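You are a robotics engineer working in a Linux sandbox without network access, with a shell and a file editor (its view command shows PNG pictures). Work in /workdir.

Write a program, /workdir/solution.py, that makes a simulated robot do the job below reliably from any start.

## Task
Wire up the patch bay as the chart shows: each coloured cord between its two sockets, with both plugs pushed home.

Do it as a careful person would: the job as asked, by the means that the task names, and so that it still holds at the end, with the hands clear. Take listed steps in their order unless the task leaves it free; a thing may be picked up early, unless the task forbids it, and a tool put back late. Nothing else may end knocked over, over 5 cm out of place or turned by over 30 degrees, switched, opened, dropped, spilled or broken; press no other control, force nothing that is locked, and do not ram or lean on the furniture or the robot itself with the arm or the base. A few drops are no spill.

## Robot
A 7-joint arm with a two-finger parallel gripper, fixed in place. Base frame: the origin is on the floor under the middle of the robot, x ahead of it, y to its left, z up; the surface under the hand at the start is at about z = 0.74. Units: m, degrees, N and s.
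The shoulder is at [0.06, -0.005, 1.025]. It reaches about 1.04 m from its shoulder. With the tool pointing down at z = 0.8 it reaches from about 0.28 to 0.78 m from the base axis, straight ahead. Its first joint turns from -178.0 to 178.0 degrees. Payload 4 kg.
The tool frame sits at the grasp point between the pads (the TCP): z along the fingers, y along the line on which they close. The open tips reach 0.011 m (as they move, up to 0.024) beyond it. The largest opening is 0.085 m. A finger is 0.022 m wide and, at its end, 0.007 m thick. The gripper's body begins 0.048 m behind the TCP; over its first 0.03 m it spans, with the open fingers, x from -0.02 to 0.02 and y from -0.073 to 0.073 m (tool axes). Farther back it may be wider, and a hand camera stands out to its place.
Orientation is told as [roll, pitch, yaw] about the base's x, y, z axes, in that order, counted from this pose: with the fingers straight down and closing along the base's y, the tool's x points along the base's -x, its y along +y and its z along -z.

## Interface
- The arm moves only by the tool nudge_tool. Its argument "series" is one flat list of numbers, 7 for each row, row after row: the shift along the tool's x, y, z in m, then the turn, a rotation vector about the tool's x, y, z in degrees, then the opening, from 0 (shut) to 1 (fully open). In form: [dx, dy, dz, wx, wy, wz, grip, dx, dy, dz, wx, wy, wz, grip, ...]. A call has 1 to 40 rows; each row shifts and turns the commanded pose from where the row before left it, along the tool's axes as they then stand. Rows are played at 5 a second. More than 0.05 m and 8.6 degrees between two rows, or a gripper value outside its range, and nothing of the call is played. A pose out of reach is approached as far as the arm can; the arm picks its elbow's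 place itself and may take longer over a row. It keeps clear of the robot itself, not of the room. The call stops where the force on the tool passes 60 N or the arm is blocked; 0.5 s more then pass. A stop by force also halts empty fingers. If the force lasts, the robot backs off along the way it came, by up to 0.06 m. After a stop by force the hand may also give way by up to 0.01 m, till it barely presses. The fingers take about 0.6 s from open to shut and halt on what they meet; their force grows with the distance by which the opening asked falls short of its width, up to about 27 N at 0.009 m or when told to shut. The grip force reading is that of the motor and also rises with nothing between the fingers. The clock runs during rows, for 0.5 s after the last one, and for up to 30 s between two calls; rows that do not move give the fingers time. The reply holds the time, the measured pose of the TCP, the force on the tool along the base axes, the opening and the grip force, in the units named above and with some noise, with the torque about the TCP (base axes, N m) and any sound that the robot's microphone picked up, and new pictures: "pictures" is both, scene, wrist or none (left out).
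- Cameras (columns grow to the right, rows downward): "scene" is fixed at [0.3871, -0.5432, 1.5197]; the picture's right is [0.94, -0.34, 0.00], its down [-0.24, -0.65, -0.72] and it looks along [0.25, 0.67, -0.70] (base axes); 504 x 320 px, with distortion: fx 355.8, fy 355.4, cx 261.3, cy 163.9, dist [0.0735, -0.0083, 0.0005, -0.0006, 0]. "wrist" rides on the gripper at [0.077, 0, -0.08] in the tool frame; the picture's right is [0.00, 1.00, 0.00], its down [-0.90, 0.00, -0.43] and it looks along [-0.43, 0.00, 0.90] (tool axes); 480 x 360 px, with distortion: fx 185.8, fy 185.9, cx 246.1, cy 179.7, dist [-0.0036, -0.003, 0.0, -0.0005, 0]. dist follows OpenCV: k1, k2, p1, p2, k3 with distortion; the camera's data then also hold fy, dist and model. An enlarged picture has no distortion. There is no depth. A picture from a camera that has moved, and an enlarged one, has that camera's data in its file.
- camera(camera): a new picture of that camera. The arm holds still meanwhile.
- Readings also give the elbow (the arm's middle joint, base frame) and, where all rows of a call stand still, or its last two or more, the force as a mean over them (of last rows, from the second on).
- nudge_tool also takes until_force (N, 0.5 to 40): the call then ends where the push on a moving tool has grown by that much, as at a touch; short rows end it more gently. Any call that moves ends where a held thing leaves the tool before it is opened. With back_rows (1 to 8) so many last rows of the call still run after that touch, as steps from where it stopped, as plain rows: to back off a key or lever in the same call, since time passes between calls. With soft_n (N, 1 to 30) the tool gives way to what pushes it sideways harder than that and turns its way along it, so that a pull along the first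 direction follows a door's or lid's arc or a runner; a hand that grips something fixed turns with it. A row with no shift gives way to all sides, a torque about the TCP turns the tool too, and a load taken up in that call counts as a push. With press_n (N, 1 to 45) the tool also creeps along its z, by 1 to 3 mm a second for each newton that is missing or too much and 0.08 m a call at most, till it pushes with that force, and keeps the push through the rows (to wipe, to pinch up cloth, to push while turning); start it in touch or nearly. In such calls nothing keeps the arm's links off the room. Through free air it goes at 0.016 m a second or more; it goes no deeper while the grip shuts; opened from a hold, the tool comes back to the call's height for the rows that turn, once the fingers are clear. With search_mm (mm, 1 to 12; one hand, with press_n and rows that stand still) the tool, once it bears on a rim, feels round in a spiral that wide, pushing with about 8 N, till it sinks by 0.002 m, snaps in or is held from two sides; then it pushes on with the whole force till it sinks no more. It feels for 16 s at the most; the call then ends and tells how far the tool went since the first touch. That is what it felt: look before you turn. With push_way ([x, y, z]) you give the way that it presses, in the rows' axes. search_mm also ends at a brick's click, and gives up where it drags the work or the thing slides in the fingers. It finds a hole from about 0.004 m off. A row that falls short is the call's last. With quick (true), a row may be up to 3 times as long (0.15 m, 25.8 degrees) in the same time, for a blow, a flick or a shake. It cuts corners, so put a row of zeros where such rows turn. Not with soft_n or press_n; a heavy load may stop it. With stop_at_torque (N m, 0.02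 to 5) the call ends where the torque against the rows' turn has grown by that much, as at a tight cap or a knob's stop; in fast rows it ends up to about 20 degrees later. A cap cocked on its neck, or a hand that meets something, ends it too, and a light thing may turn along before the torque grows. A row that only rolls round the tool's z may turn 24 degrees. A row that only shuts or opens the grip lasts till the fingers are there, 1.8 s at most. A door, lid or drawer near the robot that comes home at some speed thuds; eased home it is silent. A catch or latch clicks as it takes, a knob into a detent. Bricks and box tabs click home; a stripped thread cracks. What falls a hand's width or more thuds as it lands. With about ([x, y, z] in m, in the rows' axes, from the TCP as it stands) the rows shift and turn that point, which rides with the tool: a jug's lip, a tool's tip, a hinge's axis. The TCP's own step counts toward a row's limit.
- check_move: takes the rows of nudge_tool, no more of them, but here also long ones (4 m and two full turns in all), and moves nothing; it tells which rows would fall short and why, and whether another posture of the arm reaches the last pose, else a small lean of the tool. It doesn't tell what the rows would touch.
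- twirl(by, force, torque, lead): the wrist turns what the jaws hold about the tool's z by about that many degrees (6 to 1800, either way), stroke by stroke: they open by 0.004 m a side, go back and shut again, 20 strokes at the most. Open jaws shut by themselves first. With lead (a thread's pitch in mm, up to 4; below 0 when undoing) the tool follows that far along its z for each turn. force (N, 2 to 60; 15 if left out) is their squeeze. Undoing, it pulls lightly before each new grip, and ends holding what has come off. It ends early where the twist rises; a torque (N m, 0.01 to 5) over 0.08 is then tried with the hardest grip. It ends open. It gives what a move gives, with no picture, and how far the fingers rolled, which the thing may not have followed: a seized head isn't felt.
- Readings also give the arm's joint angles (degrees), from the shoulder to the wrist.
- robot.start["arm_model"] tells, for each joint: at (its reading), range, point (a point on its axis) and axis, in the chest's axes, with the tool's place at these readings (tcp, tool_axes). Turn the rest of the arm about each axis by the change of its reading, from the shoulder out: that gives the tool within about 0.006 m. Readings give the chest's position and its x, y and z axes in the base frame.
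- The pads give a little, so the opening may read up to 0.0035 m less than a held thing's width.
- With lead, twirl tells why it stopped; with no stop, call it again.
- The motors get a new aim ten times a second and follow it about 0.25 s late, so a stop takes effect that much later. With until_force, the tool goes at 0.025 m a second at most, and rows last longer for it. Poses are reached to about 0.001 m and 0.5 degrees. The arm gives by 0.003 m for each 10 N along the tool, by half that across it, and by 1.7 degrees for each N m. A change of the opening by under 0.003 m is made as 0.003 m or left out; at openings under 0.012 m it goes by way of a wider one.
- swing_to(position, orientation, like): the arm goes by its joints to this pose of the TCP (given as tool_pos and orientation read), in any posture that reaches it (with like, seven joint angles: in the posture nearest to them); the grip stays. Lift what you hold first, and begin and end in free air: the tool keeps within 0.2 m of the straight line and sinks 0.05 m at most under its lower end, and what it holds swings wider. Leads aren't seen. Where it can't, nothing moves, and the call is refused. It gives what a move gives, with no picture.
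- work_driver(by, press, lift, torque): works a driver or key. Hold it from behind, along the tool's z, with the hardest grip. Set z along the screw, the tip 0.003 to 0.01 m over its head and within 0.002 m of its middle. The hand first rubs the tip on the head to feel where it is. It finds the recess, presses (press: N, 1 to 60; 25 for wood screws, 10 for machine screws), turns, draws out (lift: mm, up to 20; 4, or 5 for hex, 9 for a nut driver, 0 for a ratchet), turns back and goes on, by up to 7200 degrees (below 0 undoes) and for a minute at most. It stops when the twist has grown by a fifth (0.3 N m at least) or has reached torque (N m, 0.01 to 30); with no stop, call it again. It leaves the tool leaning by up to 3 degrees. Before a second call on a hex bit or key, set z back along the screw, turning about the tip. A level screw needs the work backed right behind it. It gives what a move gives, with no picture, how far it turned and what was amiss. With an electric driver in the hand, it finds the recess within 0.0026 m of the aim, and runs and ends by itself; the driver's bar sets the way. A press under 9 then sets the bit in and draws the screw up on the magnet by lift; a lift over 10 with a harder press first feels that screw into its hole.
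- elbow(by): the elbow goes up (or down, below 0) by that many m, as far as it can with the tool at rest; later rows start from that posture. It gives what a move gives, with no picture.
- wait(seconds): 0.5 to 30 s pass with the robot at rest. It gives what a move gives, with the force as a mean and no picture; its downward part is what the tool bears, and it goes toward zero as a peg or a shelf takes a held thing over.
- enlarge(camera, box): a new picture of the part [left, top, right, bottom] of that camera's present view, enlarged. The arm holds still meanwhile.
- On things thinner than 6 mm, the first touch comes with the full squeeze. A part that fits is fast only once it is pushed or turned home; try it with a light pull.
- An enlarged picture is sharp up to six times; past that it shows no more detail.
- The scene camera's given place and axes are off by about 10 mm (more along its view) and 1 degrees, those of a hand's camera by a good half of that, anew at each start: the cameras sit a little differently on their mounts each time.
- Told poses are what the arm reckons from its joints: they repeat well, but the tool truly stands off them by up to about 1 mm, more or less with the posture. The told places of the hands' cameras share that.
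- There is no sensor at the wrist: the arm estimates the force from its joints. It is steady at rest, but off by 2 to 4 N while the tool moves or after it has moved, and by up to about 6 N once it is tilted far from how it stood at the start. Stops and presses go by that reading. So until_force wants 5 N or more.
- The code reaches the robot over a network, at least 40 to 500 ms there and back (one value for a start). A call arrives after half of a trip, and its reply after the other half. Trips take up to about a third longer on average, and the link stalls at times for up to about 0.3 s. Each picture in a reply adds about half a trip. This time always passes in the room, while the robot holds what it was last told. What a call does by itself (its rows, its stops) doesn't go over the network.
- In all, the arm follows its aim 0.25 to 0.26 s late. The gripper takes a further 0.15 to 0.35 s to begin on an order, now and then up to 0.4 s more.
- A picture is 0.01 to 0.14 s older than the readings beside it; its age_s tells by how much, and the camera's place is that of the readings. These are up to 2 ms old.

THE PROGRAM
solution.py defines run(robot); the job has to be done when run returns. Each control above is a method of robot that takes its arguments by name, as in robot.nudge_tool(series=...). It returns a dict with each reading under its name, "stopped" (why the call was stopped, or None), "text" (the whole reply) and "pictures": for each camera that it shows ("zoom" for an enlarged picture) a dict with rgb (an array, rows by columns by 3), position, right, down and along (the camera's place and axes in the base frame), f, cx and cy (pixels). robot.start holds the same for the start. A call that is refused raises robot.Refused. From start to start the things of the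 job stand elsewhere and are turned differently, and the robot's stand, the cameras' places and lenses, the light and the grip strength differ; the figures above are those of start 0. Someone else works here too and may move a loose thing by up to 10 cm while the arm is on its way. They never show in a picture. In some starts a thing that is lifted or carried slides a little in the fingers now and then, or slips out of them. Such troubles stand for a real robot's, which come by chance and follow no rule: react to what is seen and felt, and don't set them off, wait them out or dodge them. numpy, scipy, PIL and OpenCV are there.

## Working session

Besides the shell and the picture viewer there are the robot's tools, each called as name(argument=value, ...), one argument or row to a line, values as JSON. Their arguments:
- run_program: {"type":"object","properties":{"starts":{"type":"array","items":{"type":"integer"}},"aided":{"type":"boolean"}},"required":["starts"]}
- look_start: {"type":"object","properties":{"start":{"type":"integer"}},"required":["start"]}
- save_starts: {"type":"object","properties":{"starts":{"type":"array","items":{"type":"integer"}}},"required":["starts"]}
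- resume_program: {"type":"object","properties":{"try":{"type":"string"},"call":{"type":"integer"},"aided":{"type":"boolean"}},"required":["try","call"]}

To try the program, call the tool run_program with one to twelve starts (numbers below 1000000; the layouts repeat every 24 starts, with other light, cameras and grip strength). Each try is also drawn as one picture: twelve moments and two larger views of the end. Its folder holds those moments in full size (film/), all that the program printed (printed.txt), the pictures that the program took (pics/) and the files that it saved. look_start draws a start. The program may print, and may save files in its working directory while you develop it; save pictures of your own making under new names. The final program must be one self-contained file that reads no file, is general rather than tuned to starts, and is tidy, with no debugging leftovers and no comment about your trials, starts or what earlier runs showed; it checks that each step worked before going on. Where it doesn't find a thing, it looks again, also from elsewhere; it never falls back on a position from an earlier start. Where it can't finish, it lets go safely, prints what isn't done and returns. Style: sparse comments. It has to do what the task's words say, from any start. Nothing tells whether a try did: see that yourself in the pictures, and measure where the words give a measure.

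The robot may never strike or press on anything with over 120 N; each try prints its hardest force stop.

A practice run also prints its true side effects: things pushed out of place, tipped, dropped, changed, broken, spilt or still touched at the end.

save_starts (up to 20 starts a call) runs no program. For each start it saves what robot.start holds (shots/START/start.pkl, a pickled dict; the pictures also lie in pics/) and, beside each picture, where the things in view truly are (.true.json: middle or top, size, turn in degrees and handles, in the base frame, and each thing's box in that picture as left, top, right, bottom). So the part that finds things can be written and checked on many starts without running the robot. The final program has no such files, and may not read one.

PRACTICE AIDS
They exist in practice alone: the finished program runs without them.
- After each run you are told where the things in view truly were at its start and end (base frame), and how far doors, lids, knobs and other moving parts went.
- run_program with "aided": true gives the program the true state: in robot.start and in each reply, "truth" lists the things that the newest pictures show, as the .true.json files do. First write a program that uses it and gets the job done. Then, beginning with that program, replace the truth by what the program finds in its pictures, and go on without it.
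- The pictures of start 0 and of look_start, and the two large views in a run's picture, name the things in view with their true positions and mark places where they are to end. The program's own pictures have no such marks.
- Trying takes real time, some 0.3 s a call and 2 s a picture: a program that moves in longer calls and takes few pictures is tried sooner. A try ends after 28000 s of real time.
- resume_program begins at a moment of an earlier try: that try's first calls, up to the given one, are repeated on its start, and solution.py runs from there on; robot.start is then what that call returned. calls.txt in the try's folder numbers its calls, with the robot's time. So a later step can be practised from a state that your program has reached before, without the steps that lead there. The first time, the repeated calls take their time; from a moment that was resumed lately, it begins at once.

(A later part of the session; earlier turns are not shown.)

```bash
cd /workdir; ls; wc -l src/*; cat src/a_core.py
```

```text
ba0.py
build.sh
kin0.py
mont.py
off.py
pics
runs
seg.py
sheet.py
shots
solution.py
src
start0
t_col.py
t_panel.py
t_plan.py
t_sight.py
t_stand.py
t_w.py
tri.py
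v
  396 src/a_core.py
  157 src/b_bay.py
  237 src/c_sight.py
  287 src/d_plan.py
   63 src/dev.py
   31 src/e1.py
   81 src/e2.py
  397 src/e_job.py
   62 src/x_base.py
   19 src/x_hook.py
   20 src/x_wing.py
 1750 total
"""Wire up a patch bay as its chart shows, cord by cord."""
from collections import namedtuple
from functools import partial
from itertools import islice, product

import cv2
import numpy as np
from scipy.ndimage import map_coordinates
from scipy.optimize import least_squares, linear_sum_assignment
from scipy.spatial.transform import Rotation

EX, EY, UP = np.eye(3)
DOWN = np.diag([-1.0, 1.0, -1.0])

# Sizes of the parts, in metres.
PITCH, ROW_GAP = 0.038, 0.052
BAY_HALF = np.array([0.059, 0.160])
BAY_HEIGHT, NUT_HEIGHT = 0.045, 0.002
MAT_HEIGHT = 0.009
BARREL, SHAFT = 0.0073, 0.0032
TO_TIP, TO_COLLAR, BARREL_END, TO_CORD = 0.0495, 0.0195, 0.0135, -0.0245
PAD_END, PAD_START, PAD_HALF = 0.0237, -0.014, 0.011
FULL_OPEN = 0.0853
CAMERA_AT = np.array([0.077, 0.0, -0.08])
TABLE = 0.74
CLEAR, HIGH = TABLE + 0.24, TABLE + 0.27


class Trouble(Exception):
    pass


# ---------------------------------------------------------------- geometry

def norm(v):
    return float(np.linalg.norm(v))


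def unit(v):
    v = np.asarray(v, float)
    return v / np.maximum(np.linalg.norm(v, axis=-1, keepdims=True), 1e-12)


def flat(v):
    return np.array([v[0], v[1], 0.0])


def heading(deg):
    return np.array([np.cos(np.radians(deg)), np.sin(np.radians(deg)), 0.0])


def bearing(v):
    return float(np.degrees(np.arctan2(v[1], v[0])))


def wrap(deg):
    return (deg + 180.0) % 360.0 - 180.0


def angle(a, b):
    return float(np.degrees(np.arccos(np.clip(unit(a) @ unit(b), -1, 1))))


def exp_rot(vec):
    return cv2.Rodrigues(np.asarray(vec, float))[0]


def log_rot(R):
    return Rotation.from_matrix(R).as_rotvec()


def turn(axis, deg):
    return exp_rot(unit(axis) * np.radians(deg))


def from_rpy(rpy):
    return Rotation.from_euler('xyz', rpy, degrees=True).as_matrix() @ DOWN


def to_rpy(R):
    return Rotation.from_matrix(R @ DOWN).as_euler('xyz', degrees=True)


def floats(v):
    return [float(x) for x in v]


def blend(R0, R1, yaw, share):
    """Part of the way from one orientation to another, turning by `yaw` about the vertical."""
    return turn(UP, yaw * share) @ exp_rot(share * log_rot(turn(UP, -yaw) @ R1 @ R0.T)) @ R0


def strain(room):
    return 0.1 * max(0.0, 14 - room)


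# ---------------------------------------------------------------- arm, camera and hand

Way = namedtuple('Way', 'cost swing poses end')


class Arm:
    """Model of the arm: which poses it reaches, and how it follows a path."""

    def __init__(self, start):
        model = start['arm_model']
        chest = np.array(start['chest position'])
        self.at = np.radians(model['at'])
        self.limit = np.radians(model['range'])
        self.axes = unit(model['axis'])
        self.points = np.array(model['point']) + chest
        self.tcp = np.array(model['tcp']) + chest
        self.tool = Rotation.from_matrix(np.array(model['tool_axes']).T).as_matrix()
        tcp, self.upright, _, points = self.forward(np.zeros(7))
        self.shoulder = points[1]
        self.upper, self.fore, self.last = np.diff([*points[[1, 3, 5], 2], tcp[2]])

    def forward(self, q):
        R, t, axes, points = np.eye(3), np.zeros(3), np.empty((7, 3)), np.empty((7, 3))
        for i in range(7):
            axes[i], points[i] = R @ self.axes[i], R @ self.points[i] + t
            R = R @ exp_rot(self.axes[i] * (q[i] - self.at[i]))
            t = points[i] - R @ self.points[i]
        return R @ self.tcp + t, R @ self.tool, axes, points

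    def postures(self, p, R):
        """Near solutions for n poses: joints (n, m, 7) and their room in degrees (n, m)."""
        p, R = np.reshape(p, (-1, 1, 3)), np.reshape(R, (-1, 1, 3, 3))
        swivel = np.radians(np.arange(-60, 61, 15))[None, :, None]
        span = p - self.last * R[..., 2] - self.shoulder
        d = np.linalg.norm(span, axis=-1, keepdims=True)
        e = span / d
        side = unit(np.cross(UP, e))
        lift = np.arccos(np.clip((d * d + self.upper ** 2 - self.fore ** 2) / (2 * d * self.upper), -1, 1))
        u = e * np.cos(lift) + np.sin(lift) * (np.cos(swivel) * np.cross(e, side) + np.sin(swivel) * side)
        f = unit(span - self.upper * u)
        q1, q2 = np.arctan2(u[..., 1], u[..., 0]), np.arccos(u[..., 2])
        y2 = unit(np.cross(UP, u))
        x2 = np.cross(y2, u)
        q3 = -np.arctan2((f * y2).sum(-1), (f * x2).sum(-1) + 1e-9)
        q4 = np.arccos(np.clip((f * u).sum(-1), -1, 1))
        y4 = np.sin(q3)[..., None] * x2 + np.cos(q3)[..., None] * y2
        W = np.stack([np.cross(y4, f), y4, f], -2) @ R @ self.upright.T
        q6 = np.arccos(np.clip(W[..., 2, 2], -1, 1))
        sets = [np.stack([q1, q2, q3, q4, -np.arctan2(s * W[..., 1, 2], s * W[..., 0, 2]), s * q6,
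                          -np.arctan2(s * W[..., 2, 1], -s * W[..., 2, 0])], -1) for s in (1, -1)]
        q = np.concatenate(sets, 1)
        return q, self.room(q)

    def room(self, q):
        gap = np.degrees(np.minimum(q - self.limit[:, 0], self.limit[:, 1] - q))
        gap[..., 3] = np.minimum(gap[..., 3], (np.degrees(q[..., 3]) - 12) * 0.6)
        gap[..., 1] = np.minimum(gap[..., 1], 98 - np.abs(np.degrees(q[..., 1])))
        return gap.min(-1)

    def follow(self, q, path):
        """Joints at the end of a path of poses, and the least room on the way."""
        least = 90.0
        p0, R0 = self.forward(q)[:2]
        for p1, R1 in path:
            spin = log_rot(R1 @ R0.T)
            n = int(max(1, norm(p1 - p0) / 0.03, norm(spin) / 0.1))
            for k in [*range(1, n + 1), n]:
                q, agility = self.step(q, p0 + (p1 - p0) * k / n, exp_rot(spin * k / n) @ R0)
                least = min(least, float(self.room(q)), 100 * agility - 7)
                if least < -3:
                    return q, -90.0
            p0, R0 = p1, R1
        return q, least if norm(self.forward(q)[0] - p0) < 0.004 else -90.0

    def step(self, q, p, R):
        """The least joint motion towards a pose, and how far the posture is from a singular one."""
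        here, tool, axes, points = self.forward(q)
        miss = np.r_[3 * (p - here - self.last * (R[:, 2] - tool[:, 2])), cv2.Rodrigues(R @ tool.T)[0].ravel()]
        J = np.vstack([3 * np.cross(axes, here - self.last * tool[:, 2] - points).T, axes.T])
        gains, modes = np.linalg.eigh(J @ J.T)
        return q + J.T @ (modes @ (miss @ modes / (gains + 1e-4))), np.sqrt(max(gains[0], 0))

    def settle(self, q, p, R):
        for _ in range(4):
            q = self.step(q, p, R)[0]
        return q

    def comfortable(self, p, R):
        """The pose, shifted level until the wrist is neither too far from the shoulder nor too near."""
        span = p - self.last * R[:, 2] - self.shoulder
        out = norm(span[:2])
        least, most = np.sqrt(np.maximum(np.array([0.33, 0.69]) ** 2 - span[2] ** 2, 0))
        return p + flat(span) / out * (np.clip(out, max(least, 0.22), most) - out), R

    def ways_from(self, q, path):
        """Ways along a path whose first pose is high up, without leaving the present posture."""
        p0, R0 = self.forward(q)[:2]
        p1, R1 = path[0]
        lead = [self.comfortable(np.array([*p0[:2], HIGH]), R0)] if p0[2] < HIGH - 0.02 else []
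        p0 = lead[-1][0] if lead else p0
        x, y, z, w = Rotation.from_matrix(R1 @ R0.T).as_quat()
        short = wrap(2 * np.degrees(np.arctan2(z, w)))
        for yaw in (short, short - np.copysign(360, short)):
            n = int(abs(yaw) / 40) + 2
            poses = lead + [self.comfortable(p0 + (p1 - p0) * k / n, blend(R0, R1, yaw, k / n)) for k in range(1, n)]
            end, room = self.follow(q, poses + path) if abs(yaw) < 290 else (q, -90)
            if room > 3:
                yield Way(abs(yaw) / 300 + strain(room), None, poses + path, end)

    def fresh_ways(self, path, free_air):
        """Ways along a path that begin with a swing in free air, in postures that suit its end."""
        poses = [self.comfortable(free_air, path[0][1])] + path
        qs, rooms = self.postures(*path[-1])
        merit = np.minimum(rooms[0], 25) - 5 * np.abs(qs[0, :, 2])
        for k in np.argsort(-merit)[:5]:
            if rooms[0, k] > 3:
                end = self.settle(qs[0, k], *path[-1])
                first, room = self.follow(end, poses[::-1])
                if room > 3:
                    yield Way(1.2 + strain(room) + 0.2 * abs(end[2]), first, poses, end)


class View:
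    """A picture with its camera; `mount` corrects the told place and axes."""

    def __init__(self, picture, mount=np.zeros(6)):
        self.rgb = np.ascontiguousarray(picture['rgb'])
        self.height, self.width = self.rgb.shape[:2]
        self.f = np.array([picture['f'], picture.get('fy', picture['f'])])
        self.c = np.array([picture['cx'], picture['cy']])
        self.dist = np.array(picture.get('dist', np.zeros(5)), float)
        axes = np.column_stack([picture['right'], picture['down'], picture['along']])
        self.told = np.array(picture['position'], float), Rotation.from_matrix(axes).as_matrix()
        self.correct(mount)

    def correct(self, mount):
        self.origin = self.told[0] + self.told[1] @ mount[:3]
        self.axes = self.told[1] @ exp_rot(mount[3:])

    def depth(self, points):
        return (points - self.origin) @ self.axes[:, 2]

    def bend(self, xy):
        k1, k2, p1, p2, k3 = self.dist
        x, y = xy[..., 0], xy[..., 1]
        r2 = np.minimum(x * x + y * y, 4.0)
        gain = 1 + r2 * (k1 + r2 * (k2 + r2 * k3))
        return np.stack([x * gain + 2 * p1 * x * y + p2 * (r2 + 2 * x * x),
                         y * gain + p1 * (r2 + 2 * y * y) + 2 * p2 * x * y], -1)

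    def project(self, points):
        q = (points - self.origin) @ self.axes
        xy = q[..., :2] / np.maximum(q[..., 2:], 1e-3)
        return (self.bend(xy) if self.dist.any() else xy) * self.f + self.c

    def rays(self, uv):
        seen = xy = (np.asarray(uv, float) - self.c) / self.f
        for _ in range(4):
            xy = xy + seen - self.bend(xy)
        return unit(np.concatenate([xy, np.ones_like(xy[..., :1])], -1) @ self.axes.T)

    def on_level(self, uv, z):
        d = self.rays(uv)
        return self.origin + d * ((z - self.origin[2]) / np.minimum(d[..., 2:], -1e-3))

    def shows(self, uv, margin=0):
        return ((uv >= margin) & (uv <= [self.width - 1 - margin, self.height - 1 - margin])).all(-1)

    def sample(self, image, uv):
        at = [uv[..., 1], uv[..., 0]]
        if image.ndim == 2:
            return map_coordinates(image, at, order=1, mode='nearest')
        return np.stack([map_coordinates(image[..., k], at, order=1, mode='nearest')
                         for k in range(image.shape[2])], -1)


class Hand:
    """Moves the tool along poses given in the base frame, and takes pictures."""

    def __init__(self, robot):
        self.robot = robot
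        self.arm = Arm(robot.start)
        self.mount = np.zeros(6)
        self.lens = robot.start['pictures']['wrist']
        self.opening = FULL_OPEN
        self.heard = ''
        self.take(robot.start, True)

    def take(self, reply, reset=False):
        self.p, self.R = np.array(reply['tool_pos']), from_rpy(reply['orientation'])
        self.q = np.radians(reply['joint angles'])
        self.width, self.force = reply['gripper_width'], np.array(reply['wrist_force'])
        self.stopped = bool(reply['stopped'])
        self.heard += str(reply.get('heard', ''))
        if reset or self.stopped or not self.near(*self.aim, 0.006, 3):
            self.sync()

    def sync(self):
        """Count the next move from where the tool really is."""
        self.aim = self.p, self.R

    def near(self, p, R, shift=0.004, deg=2.5):
        return norm(self.p - p) < shift and np.degrees(norm(log_rot(self.R.T @ R))) < deg

    def play(self, rows, **options):
        grip = float(np.clip(self.opening / FULL_OPEN, 0, 1))
        series = [x for row in rows for x in (*floats(row), grip)]
        self.take(self.robot.nudge_tool(series=series, pictures='none', **options), 'press_n' in options)

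    def steps(self, path, speed, spin=42.0):
        """A path from the present aim, cut into the poses of single rows."""
        poses, (p0, R0) = [], self.aim
        for p1, R1 in path:
            vec = log_rot(R0.T @ R1)
            n = int(np.ceil(max(norm(p1 - p0) * 5 / speed, np.degrees(norm(vec)) * 5 / spin) - 1e-3))
            poses += [(p0 + (p1 - p0) * k / n, R0 @ exp_rot(vec * k / n)) for k in range(1, n + 1)]
            p0, R0 = p1, R1
        return poses

    def move(self, path, speed=0.24, rest=0, **options):
        """Follow a list of poses; tells whether the last one was reached."""
        poses = self.steps(path, speed) + path[-1:] * rest
        for i in range(0, len(poses), 40):
            part = poses[i:i + 40]
            rows = [[*(p1 - p0) @ R0, *np.degrees(log_rot(R0.T @ R1))]
                    for (p0, R0), (p1, R1) in zip([self.aim] + part, part)]
            self.aim = part[-1]
            self.play(rows, **options)
            if self.stopped or not self.near(*part[-1], 0.006, 3):
                return False
        return True

    def feel(self, path, force=7, speed=0.24):
        """Follow a list of poses slowly, and give up where something resists twice."""
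        before, stuck = self.force, np.zeros(3)
        for _ in range(5):
            poses = self.steps(path, speed)
            if self.move(poses, speed, until_force=force):
                return True
            if not self.stopped or norm(self.p - stuck) < 0.008 or norm(self.force - before) > force + 3:
                break
            stuck = self.p
            passed = np.argmin([norm(p - self.p) + 0.1 * norm(log_rot(R.T @ self.R)) for p, R in poses])
            path = poses[passed + 1:] or poses[-1:]
        return False

    def press_down(self, force, rows, **options):
        self.play([np.zeros(6)] * rows, press_n=force, push_way=floats(-self.R[2]), **options)

    def grip(self, opening):
        self.opening = opening
        self.play([np.zeros(6)])

    def swing(self, p, R, q):
        try:
            reply = self.robot.swing_to(position=floats(p), orientation=floats(to_rpy(R)),
                                        like=floats(np.degrees(q)))
        except self.robot.Refused:
            return False
        self.aim = p, R
        self.take(reply)
        return self.near(p, R)

    def go(self, way, **options):
        if way.swing is not None:
            if self.p[2] < HIGH - 0.02:
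                self.move([self.arm.comfortable(np.array([*self.p[:2], HIGH]), self.R)])
            self.move([self.arm.comfortable(way.poses[0][0], self.aim[1])])
            if not self.swing(*way.poses[0], way.swing):
                return False
        return self.move(way.poses, **options)

    def view(self):
        return View(self.robot.camera(camera='wrist')['pictures']['wrist'], self.mount)

    def blind_view(self, p=None, R=None):
        """The hand camera at a pose of the tool, without a picture."""
        p, R = (self.p, self.R) if p is None else (p, R)
        start = self.robot.start
        p0, R0 = np.array(start['tool_pos']), from_rpy(start['orientation'])
        M = R @ R0.T
        moved = {key: M @ self.lens[key] for key in ('right', 'down', 'along')}
        return View({**self.lens, **moved, 'position': p + M @ (self.lens['position'] - p0)}, self.mount)

    def zoom(self, point, half):
        """An enlarged picture that shows `half` metres above and below a point."""
        eye = self.blind_view()
        size = np.array([eye.width, eye.height])
        h = np.clip(half * eye.f[0] / max(eye.depth(point), 0.05), eye.height / 12, eye.height / 2)
        reach = size * h / eye.height
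        centre = np.clip(eye.project(point), reach, size - reach)
        box = [int(round(x)) for x in (*(centre - reach), *(centre + reach))]
        return View(self.robot.enlarge(camera='wrist', box=box)['pictures']['zoom'], self.mount)


def eye_pose(target, distance, R, off=0.0):
    """The TCP's place that puts `target` before the hand camera, `off` degrees above its axis."""
    tilt = np.radians(25.4 - off)
    return target - R @ (CAMERA_AT + distance * np.array([-np.sin(tilt), 0.0, np.cos(tilt)]))
```

```bash
cd /workdir; cat src/e_job.py
```

```text
# ---------------------------------------------------------------- the job

STEEP = {60: 0.0, 53: 0.4, 46: 0.9}
ANY_TILT = {0: 0.0, 20: 0.2, -20: 0.2, 40: 0.4, -40: 0.4, 55: 0.6, -55: 0.6}
SURE = 0.55


class Job:
    def __init__(self, robot):
        self.hand = Hand(robot)
        self.arm = self.hand.arm
        self.hints, self.touched, self.held = {}, set(), None
        robot.job = self  #dev

    # ---- looking

    def place_hand(self, p, R):
        """Bring the empty hand to a pose high enough to be free."""
        free = np.array([0.42, np.clip(p[1], -0.1, 0.3), HIGH + 0.06])
        ways = list(self.arm.ways_from(self.hand.q, [(p, R)])) or list(self.arm.fresh_ways([(p, R)], free))
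        return bool(ways) and self.hand.go(min(ways, key=lambda way: way.cost), rest=1)

    def find_bay(self):
        hand, level = self.hand, TABLE + BAY_HEIGHT
        hand.robot.tag = 'over'  #dev
        for x, y in ((0.52, 0.13), (0.5, -0.02), (0.48, 0.28), (0.42, 0.1), (0.5, -0.2)):
            pose = np.array([x, y, level + 0.295]), from_rpy([0, 0, -20])
            if abs(hand.q[2]) > 0.7 or self.arm.room(hand.q) < 15:
                hand.swing(*pose, np.radians([0, 26, -27, 70, 11, 87, 135]))
            self.place_hand(*pose)
            for view in (hand.view(), hand.zoom(np.array([x + 0.08, y, level]), 0.2)):
                discs = bright_discs(view, level)
                bay = match_grid(view.on_level(discs, level), 11) if len(discs) else None
                if bay and self.measure_bay(bay):
                    return
        raise Trouble('the patch bay was not found')

    def measure_bay(self, bay):
        hand, views = self.hand, []
        hand.robot.tag = 'cal'  #dev
        for rpy, distance in (([0, 0, -15], 0.21), ([0, 5, -60], 0.23), ([-15, -8, -95], 0.24), ([18, -5, -50], 0.22),
                              ([-18, -10, -15], 0.2), ([0, -25, -20], 0.19)):
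            R = from_rpy(rpy)
            hand.move([self.arm.comfortable(eye_pose(bay.centre, distance, R, 10), R)], rest=1)
            views.append(hand.view())
        mount, bay, good, miss = calibrate(views, bay)
        dlog('CAL', mount.round(4), bay.centre.round(4), round(bay.yaw, 2), good, round(miss, 2))
        if good < 4 or miss > 0.5:
            return False
        hand.mount, self.bay, self.planner, self.panel = mount, bay, Planner(hand, bay), Panel(views, bay)
        table = np.array([bay.at(x, y, -BAY_HEIGHT) for x in np.arange(-0.2, -0.09, 0.01) for y in np.arange(-0.15, 0.15, 0.01)])
        pixels = [view.sample(view.rgb.astype(float), uv[view.shows(uv)]) for view in views[:2] for uv in [view.project(table)]]
        self.grey = np.median(np.concatenate(pixels), 0)
        return True

    def track_bay(self, slack):
        """Check in a new picture that the bay has stayed in its place; tells whether it was seen."""
        self.hand.robot.tag = 'bay'  #dev
        score, bay = self.panel.find(self.hand.view(), self.bay)
        moved = np.linalg.norm(bay.discs() - self.bay.discs(), axis=1).max()
        dlog('bay', round(score, 2), (self.bay.local(bay.centre) * 1000).round(1)[:2], round(bay.yaw - self.bay.yaw, 1))
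        if score > 0.35 and moved > slack:
            dlog('BAY MOVED')
            self.bay = self.planner.bay = bay
        return score > 0.35

    def read_chart(self):
        """Read the chart until two pictures agree; they also tell where it stands."""
        hand, readings = self.hand, []
        hand.robot.tag = 'chart'  #dev
        target = self.bay.at(0.32, 0, 0.12)
        for y, pitch in ((0.05, -58), (-0.08, -58), (0.12, -64), (-0.02, -52), (-0.15, -62), (0.18, -56), (0.0, -66)):
            R = from_rpy([0, pitch, -12])
            self.place_hand(self.bay.at(-0.02, y, 0.25), R)
            view = hand.zoom(target, 0.22)
            dots = chart_dots(view, self.grey, target)
            reading = read_dots(view, dots)
            dlog('chart', reading and reading[0])
            if reading is None or len(set(reading[0][:8])) < 8:
                continue
            names, rays = reading
            for other, origin, other_rays in readings:
                if other == names:
                    points = np.array([crossing(view.origin, u, origin, v)[0] for u, v in zip(rays, other_rays)])
                    along, up = unit(points[0] + points[8] - points[7] - points[15]), points[8:].mean(0) - points[:8].mean(0)
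                    normal = unit(np.cross(up, along))
                    self.planner.chart = points.mean(0), np.column_stack([-along, np.cross(along, normal), normal])
                    dlog('chart at', self.bay.local(points.mean(0)).round(3), self.planner.chart[1].round(2).tolist())
                    return {name: ((0, names.index(name)), (1, column)) for column, name in enumerate(names[8:])}
            readings.append((names, view.origin, rays))
        raise Trouble('the chart could not be read')

    def stand_over(self, target, facing):
        """Go to the first of two places to look from; returns the second."""
        options = [(cost + way.cost, way) for cost, poses in self.planner.stations(target, facing)[:5]
                   for way in self.planner.ways(poses)[:1]]
        if not options:
            return None
        way = min(options, key=lambda option: option[0])[1]
        self.hand.go(way._replace(poses=way.poses[:-1]), rest=1)
        return way.poses[-1]

    def plugs_in(self, views, colour, near):
        seated = [self.planner.plug_in(place).centre for place, own in self.planner.seated.items() if own == colour]
        eye = views[0].origin

        def allowed(point):
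            x, y, z = self.bay.local(point)
            return -0.36 < x < 0.33 and abs(y) < 0.6 and (z < -0.01 or abs(x) < 0.18 and abs(y) < 0.28) and \
                all(norm(np.cross(other - eye, unit(point - eye))) > 0.016 for other in seated)

        return find_plugs([Sight(view, self.grey, colour, near) for view in views], self.bay, allowed)

    def survey(self):
        self.hand.robot.tag = 'survey'  #dev
        best = {}
        for side in (-1, 1):
            target = self.bay.at(0.06, side * 0.27, -0.03)
            self.stand_over(target, 225)
            view = self.hand.zoom(target, 0.17)
            for colour in COLOURS:
                found = [plug for plug in self.plugs_in([view], colour, target) if not self.bay.covers(plug.centre)]
                score = sum(plug.score for plug in found[:2])
                if score > best.get(colour, 0):
                    best[colour], self.hints[colour] = score, np.mean([plug.centre for plug in found[:2]], 0)
        dlog('hints', {c: (self.bay.local(h).round(3).tolist(), round(best[c], 2)) for c, h in self.hints.items()})

    def examine(self, colour, target, facing, wide):
        """Loose plugs of a colour near a target, from two pictures; a wide look first finds them."""
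        hand = self.hand
        second = self.stand_over(target, facing)
        if second is None:
            return []
        if wide:
            hand.robot.tag = 'wide ' + colour  #dev
            found = self.plugs_in([hand.zoom(target, 0.22)], colour, target)
            dlog('wide', show(found[:3], self.bay))
            if not found or found[0].score < 0.35:
                return []
            if norm(flat(found[0].centre - target)) > 0.13:
                return self.examine(colour, found[0].centre, facing, False)
            target = found[0].centre
        hand.robot.tag = 'pair ' + colour  #dev
        first = hand.zoom(target, 0.085)
        hand.move([second], rest=1)
        found = self.plugs_in([first, hand.zoom(target, 0.085)], colour, target)
        dlog('pair', show(found[:3], self.bay), compare(found[:1], hand.robot, colour))
        return [plug for plug in found[:2] if plug.score > SURE]

    def locate(self, colour, facing, wide):
        spots = [self.bay.at(x, y, -0.035) for x, y in
                 ((-0.16, 0), (-0.16, -0.28), (-0.16, 0.28), (0.05, 0.28), (0.05, -0.28), (0, 0), (0.15, 0))]
        hint = self.hints.get(colour, spots[0])
        looks = [(hint, facing, wide), (hint, facing + 70, True)]
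        looks += [(spot, facing, True) for spot in sorted(spots, key=lambda spot: norm(spot - hint))]
        for target, way, wide in looks:
            found = self.examine(colour, target, way, wide)
            if found:
                self.hints[colour] = found[0].centre
                return found
        raise Trouble('no loose %s plug was found' % colour)

    def inspect(self):
        """Look at the wired sockets from three sides: how well each plug shows, and how proud it stands."""
        views = []
        for yaw in (-40, 0, 35):
            R = from_rpy([0, -18, self.bay.yaw + yaw])
            self.place_hand(*self.arm.comfortable(eye_pose(self.bay.centre, 0.4, R, 14), R))
            self.track_bay(0.004)
            self.hand.robot.tag = 'final'  #dev
            views.append(self.hand.zoom(self.bay.centre + 0.02 * UP, 0.125))
        sights = {colour: [Sight(view, self.grey, colour, self.bay.centre) for view in views]
                  for colour in set(self.planner.seated.values())}
        return {place: standing(sights[colour], self.planner.plug_in(place)) for place, colour in self.planner.seated.items()}

    # ---- handling

    def withdraw(self):
        """Lift the empty hand clear; a cord that has caught on it is shed sideways."""
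        hand, caught = self.hand, None
        for attempt in range(7):
            p, R = hand.aim
            path = [(p + 0.06 * UP, R)] * int(p[2] < CLEAR - 0.08) + [self.arm.comfortable(np.array([*p[:2], CLEAR]), R)]
            if p[2] > CLEAR - 0.005 or hand.feel(path):
                return
            dlog('HOOKED', attempt)
            snap(hand, self.bay, 'scene hooked')  #dev
            p, R = caught = caught or (hand.p - 0.015 * UP, hand.R)
            across = unit(flat(R[:, 1])) * -np.sign(R[0, 1])
            way = (across, -across, -unit(flat(R[:, 0])))[attempt % 3]
            hand.feel([caught, self.planner.sideways(p, R, turn(UP, 35 * (attempt // 3)) @ way)], 7 + attempt // 3 * 3)
        raise Trouble('a cord is caught on the hand')

    def take(self, colour, plan):
        """Close the fingers on a plug."""
        hand, (_, p, R, opening, held) = self.hand, plan.grasp
        plug = held.in_room(p, R)
        self.planner.failed.append(plan.grasp)
        hand.opening = opening
        if self.planner.seated and norm(flat(p - self.bay.centre)) < 0.25 and self.bay.local(p)[0] > -0.09:
            there = hand.go(plan.way._replace(poses=plan.way.poses[:-2])) and hand.feel(plan.way.poses[-2:], 10)
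        else:
            there = hand.go(plan.way, rest=1)
        if not there:
            raise Trouble('the way to the plug was blocked')
        hand.sync()
        hand.robot.tag = 'above ' + colour  #dev
        seen = fit_plug([Sight(hand.zoom(plug.centre, 0.045), self.grey, colour, plug.centre)], plug, self.bay, False)
        dlog('above', show([seen], self.bay), ((seen.centre - plug.centre) * 1000).round(1), compare([seen], hand.robot, colour))
        if seen.score < 0.3:
            raise Trouble('the plug has moved')
        p = p + seen.centre - plug.centre
        if not hand.feel([(p + 0.022 * UP, R), (p, R)], 8, 0.025) and hand.p[2] - p[2] > 0.004:
            if plug.centre[2] > self.bay.table + MAT_HEIGHT or hand.p[2] - p[2] > 0.015 or colour in self.touched:
                raise Trouble('the fingers met something beside the plug')
            seen.centre += MAT_HEIGHT * UP
            hand.move([(p + MAT_HEIGHT * UP, R)])
        self.touched.add(colour)
        hand.grip(0)
        if not 0.012 < hand.width < 0.0165:
            raise Trouble('the fingers closed to %.4f m' % hand.width)
        held = Plug(seen.centre, plug.axis).in_tool(hand.p, hand.R)
        self.held = Plug(held.centre * [1, 0, 1], held.axis * [1, 0, 1])
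        self.planner.failed.pop()

    def carry(self, colour, path, careful):
        hand = self.hand
        done = hand.feel(path, 10) if careful else hand.move(path, speed=0.17)
        self.hints[colour] = np.array([*self.held.in_room(hand.p, hand.R).centre[:2], self.bay.table + BARREL])
        if hand.width < 0.011:
            self.held = None
            raise Trouble('the plug slipped out of the fingers')
        if not done:
            raise Trouble('the way was blocked')

    def route(self, sequels):
        path = self.planner.onward(self.hand.q, sequels(self.held, *self.hand.aim))[1]
        if path is None:
            raise Trouble('the arm cannot go on from this grasp')
        return path

    def let_go(self, opening):
        self.hand.grip(opening)
        self.held = None

    def lay(self, colour, sequels, careful):
        path = self.route(sequels)
        self.carry(colour, path[:-5], careful)
        self.carry(colour, path[-5:-1], False)
        self.hand.move(path[-1:], speed=0.025, until_force=7)
        self.let_go(0.028)
        self.withdraw()

    def insert(self, colour, place, sequels, careful):
        hand = self.hand
        path = self.route(sequels)
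        self.carry(colour, path[:-2], careful)
        self.track_bay(0.003)
        home, R = holding(self.held, self.planner.plug_in(place).centre, path[-1][1])
        dlog('lean', round(bearing(-R[:, 2])), round(angle(R[:, 2], -UP)))
        hand.sync()
        self.carry(colour, [(np.array([*home[:2], hand.p[2]]), R), (home + 0.042 * UP, R)], True)
        hand.robot.tag = 'hover ' + colour  #dev
        hand.zoom(self.held.in_room(hand.p, hand.R).at(0.02), 0.05)
        note(hand, self.held, colour)  #dev
        snap(hand, self.bay, 'scene hover')  #dev
        self.enter(home, R)
        self.push_home(colour, place, home, R)

    def enter(self, home, R):
        """Bring the plug's tip into the socket, feeling round for it if it lands on the rim."""
        hand = self.hand
        hand.heard = ''
        for aside in (0, 0.006, -0.006):
            goal = home + aside * unit(flat(R[:, 2]))
            hand.sync()
            hand.move([(goal + 0.04 * UP, R), (goal + 0.014 * UP, R)], speed=0.02, until_force=7)
            if hand.p[2] - home[2] < 0.023:
                return
            touch = hand.p
            hand.press_down(20, 20, search_mm=5)
            held_fast = not hand.stopped and norm(flat(hand.p - touch)) < 0.0025
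            if 'snap' in hand.heard or hand.p[2] - home[2] < 0.023 or held_fast:
                return
            hand.move([(hand.p + 0.01 * UP, R)])
        raise Trouble('the plug did not enter its socket')

    def push_home(self, colour, place, home, R):
        hand, seat = self.hand, self.planner.plug_in(place)
        for force in (25, 45, 45, 45):
            if 'snap' not in hand.heard:
                hand.press_down(force, 10)
            dlog('pushed', force, ((hand.p - home) * 1000).round(1), hand.heard)
            if 'snap' in hand.heard:
                break
            if force == 45:
                short = hand.p[2] - home[2]
                hand.grip(RELEASE)
                hand.robot.tag = 'pushed ' + colour  #dev
                score, proud = standing([Sight(hand.zoom(seat.centre, 0.045), self.grey, colour, seat.centre)], seat)
                dlog('standing', round(score, 2), round(proud, 4))
                proud = proud if score > 0.45 else short
                if proud < 0.004:
                    break
                hand.move([(home + proud * UP, R)])
                hand.grip(0)
        self.let_go(RELEASE)
        self.planner.seated[place] = colour
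        hand.feel([(hand.p - 0.045 * R[:, 2], R)])
        self.withdraw()

    def recover(self, colour, put_down):
        """After trouble: lay down what is held, and get the hand clear."""
        hand = self.hand
        if self.held and hand.width > 0.011:
            try:
                hand.feel([(hand.p + 0.02 * UP, hand.R)])
                return self.lay(colour, put_down, True)
            except Trouble:
                hand.feel([(np.array([*hand.p[:2], self.bay.table + 0.02]), hand.R)])
        self.let_go(0.028)
        self.withdraw()

    # ---- the cords

    def plan(self, plugs, tilts, sequels):
        grasps = [grasp for plug in plugs
                  for grasp in self.planner.grasps(plug, [other for other in plugs if other is not plug], tilts)]
        plan = self.planner.choose(grasps, sequels)
        dlog('plan', len(grasps), plan and (round(float(plan.cost), 2), round(float(plan.grasp.cost), 2), plan.grasp.held.centre.round(4).tolist(), plan.grasp.held.axis.round(2).tolist(), plan.way.swing is not None))
        return plan

    def pick(self, colour, plan):
        self.take(colour, plan)
        p, R = self.hand.aim
        self.carry(colour, [(p + 0.04 * UP, R)], True)
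        self.hand.robot.tag = 'held ' + colour  #dev
        self.hand.zoom(self.held.in_room(self.hand.p, self.hand.R).at(0.014), 0.045)  #dev
        note(self.hand, self.held, colour)  #dev

    def wire(self, colour, places):
        """Lay a cord out in front of the bay, then plug in one end after the other."""
        planner, laid, troubles = self.planner, False, 0
        side = 1 if places[1][1] < places[0][1] else -1
        for _ in range(16):
            todo = [place for place in places if place not in planner.seated]
            if not todo or troubles > 5:
                return
            place, twin = todo[0], next((other for other in places if other not in todo), None)
            to_socket = partial(planner.to_socket, place, twin, side)
            put_down = partial(planner.beside, twin, side) if twin else partial(planner.to_lane, place, side)
            dlog('==', colour, place, 'twin', twin, 'laid', laid)
            state(self)  #dev
            try:
                fresh = colour not in self.touched
                plugs = self.locate(colour, 90 * side if twin else -90 * side, not (fresh or laid))
                if not fresh:
                    self.track_bay(0.006)
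                plan = self.plan(plugs[:1], STEEP, to_socket) if twin or laid else None
                if plan and (laid or plan.cost < 5):
                    laid = False
                    self.pick(colour, plan)
                    self.insert(colour, place, to_socket, bool(twin))
                    self.hints[colour] = planner.lane(self.bay.local(self.bay.socket(place))[1] + side * 0.17, BARREL)
                    snap(self.hand, self.bay, 'scene in')  #dev
                    continue
                laid = False
                plan = self.plan(plugs[:1] if twin else plugs, ANY_TILT, put_down)
                if plan is None:
                    raise Trouble('there is no clear grasp')
                self.pick(colour, plan)
                self.lay(colour, put_down, not fresh)
                laid = True
                snap(self.hand, self.bay, 'scene laid')  #dev
            except Trouble as trouble:
                dlog('TROUBLE', trouble)
                print(colour, trouble)  #dev
                snap(self.hand, self.bay, 'scene trouble')  #dev
                troubles += 1
                self.recover(colour, put_down)

    def run(self):
        self.find_bay()
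        chart = self.read_chart()
        self.survey()
        for colour, places in list(chart.items())[:NCORDS]:
            self.wire(colour, places)
        seen = self.inspect()
        dlog('FINAL', {place: (round(a, 2), round(b * 1000, 1)) for place, (a, b) in seen.items()})
        print(len(seen), 'seated; least score %.2f, most proud %.1f' % (min(a for a, b in seen.values()), 1000 * max(b for a, b in seen.values())))
        snap(self.hand, self.bay, 'scene end')  #dev


def run(robot):
    robot = Spy(robot)  #dev
    Job(robot).run()
```

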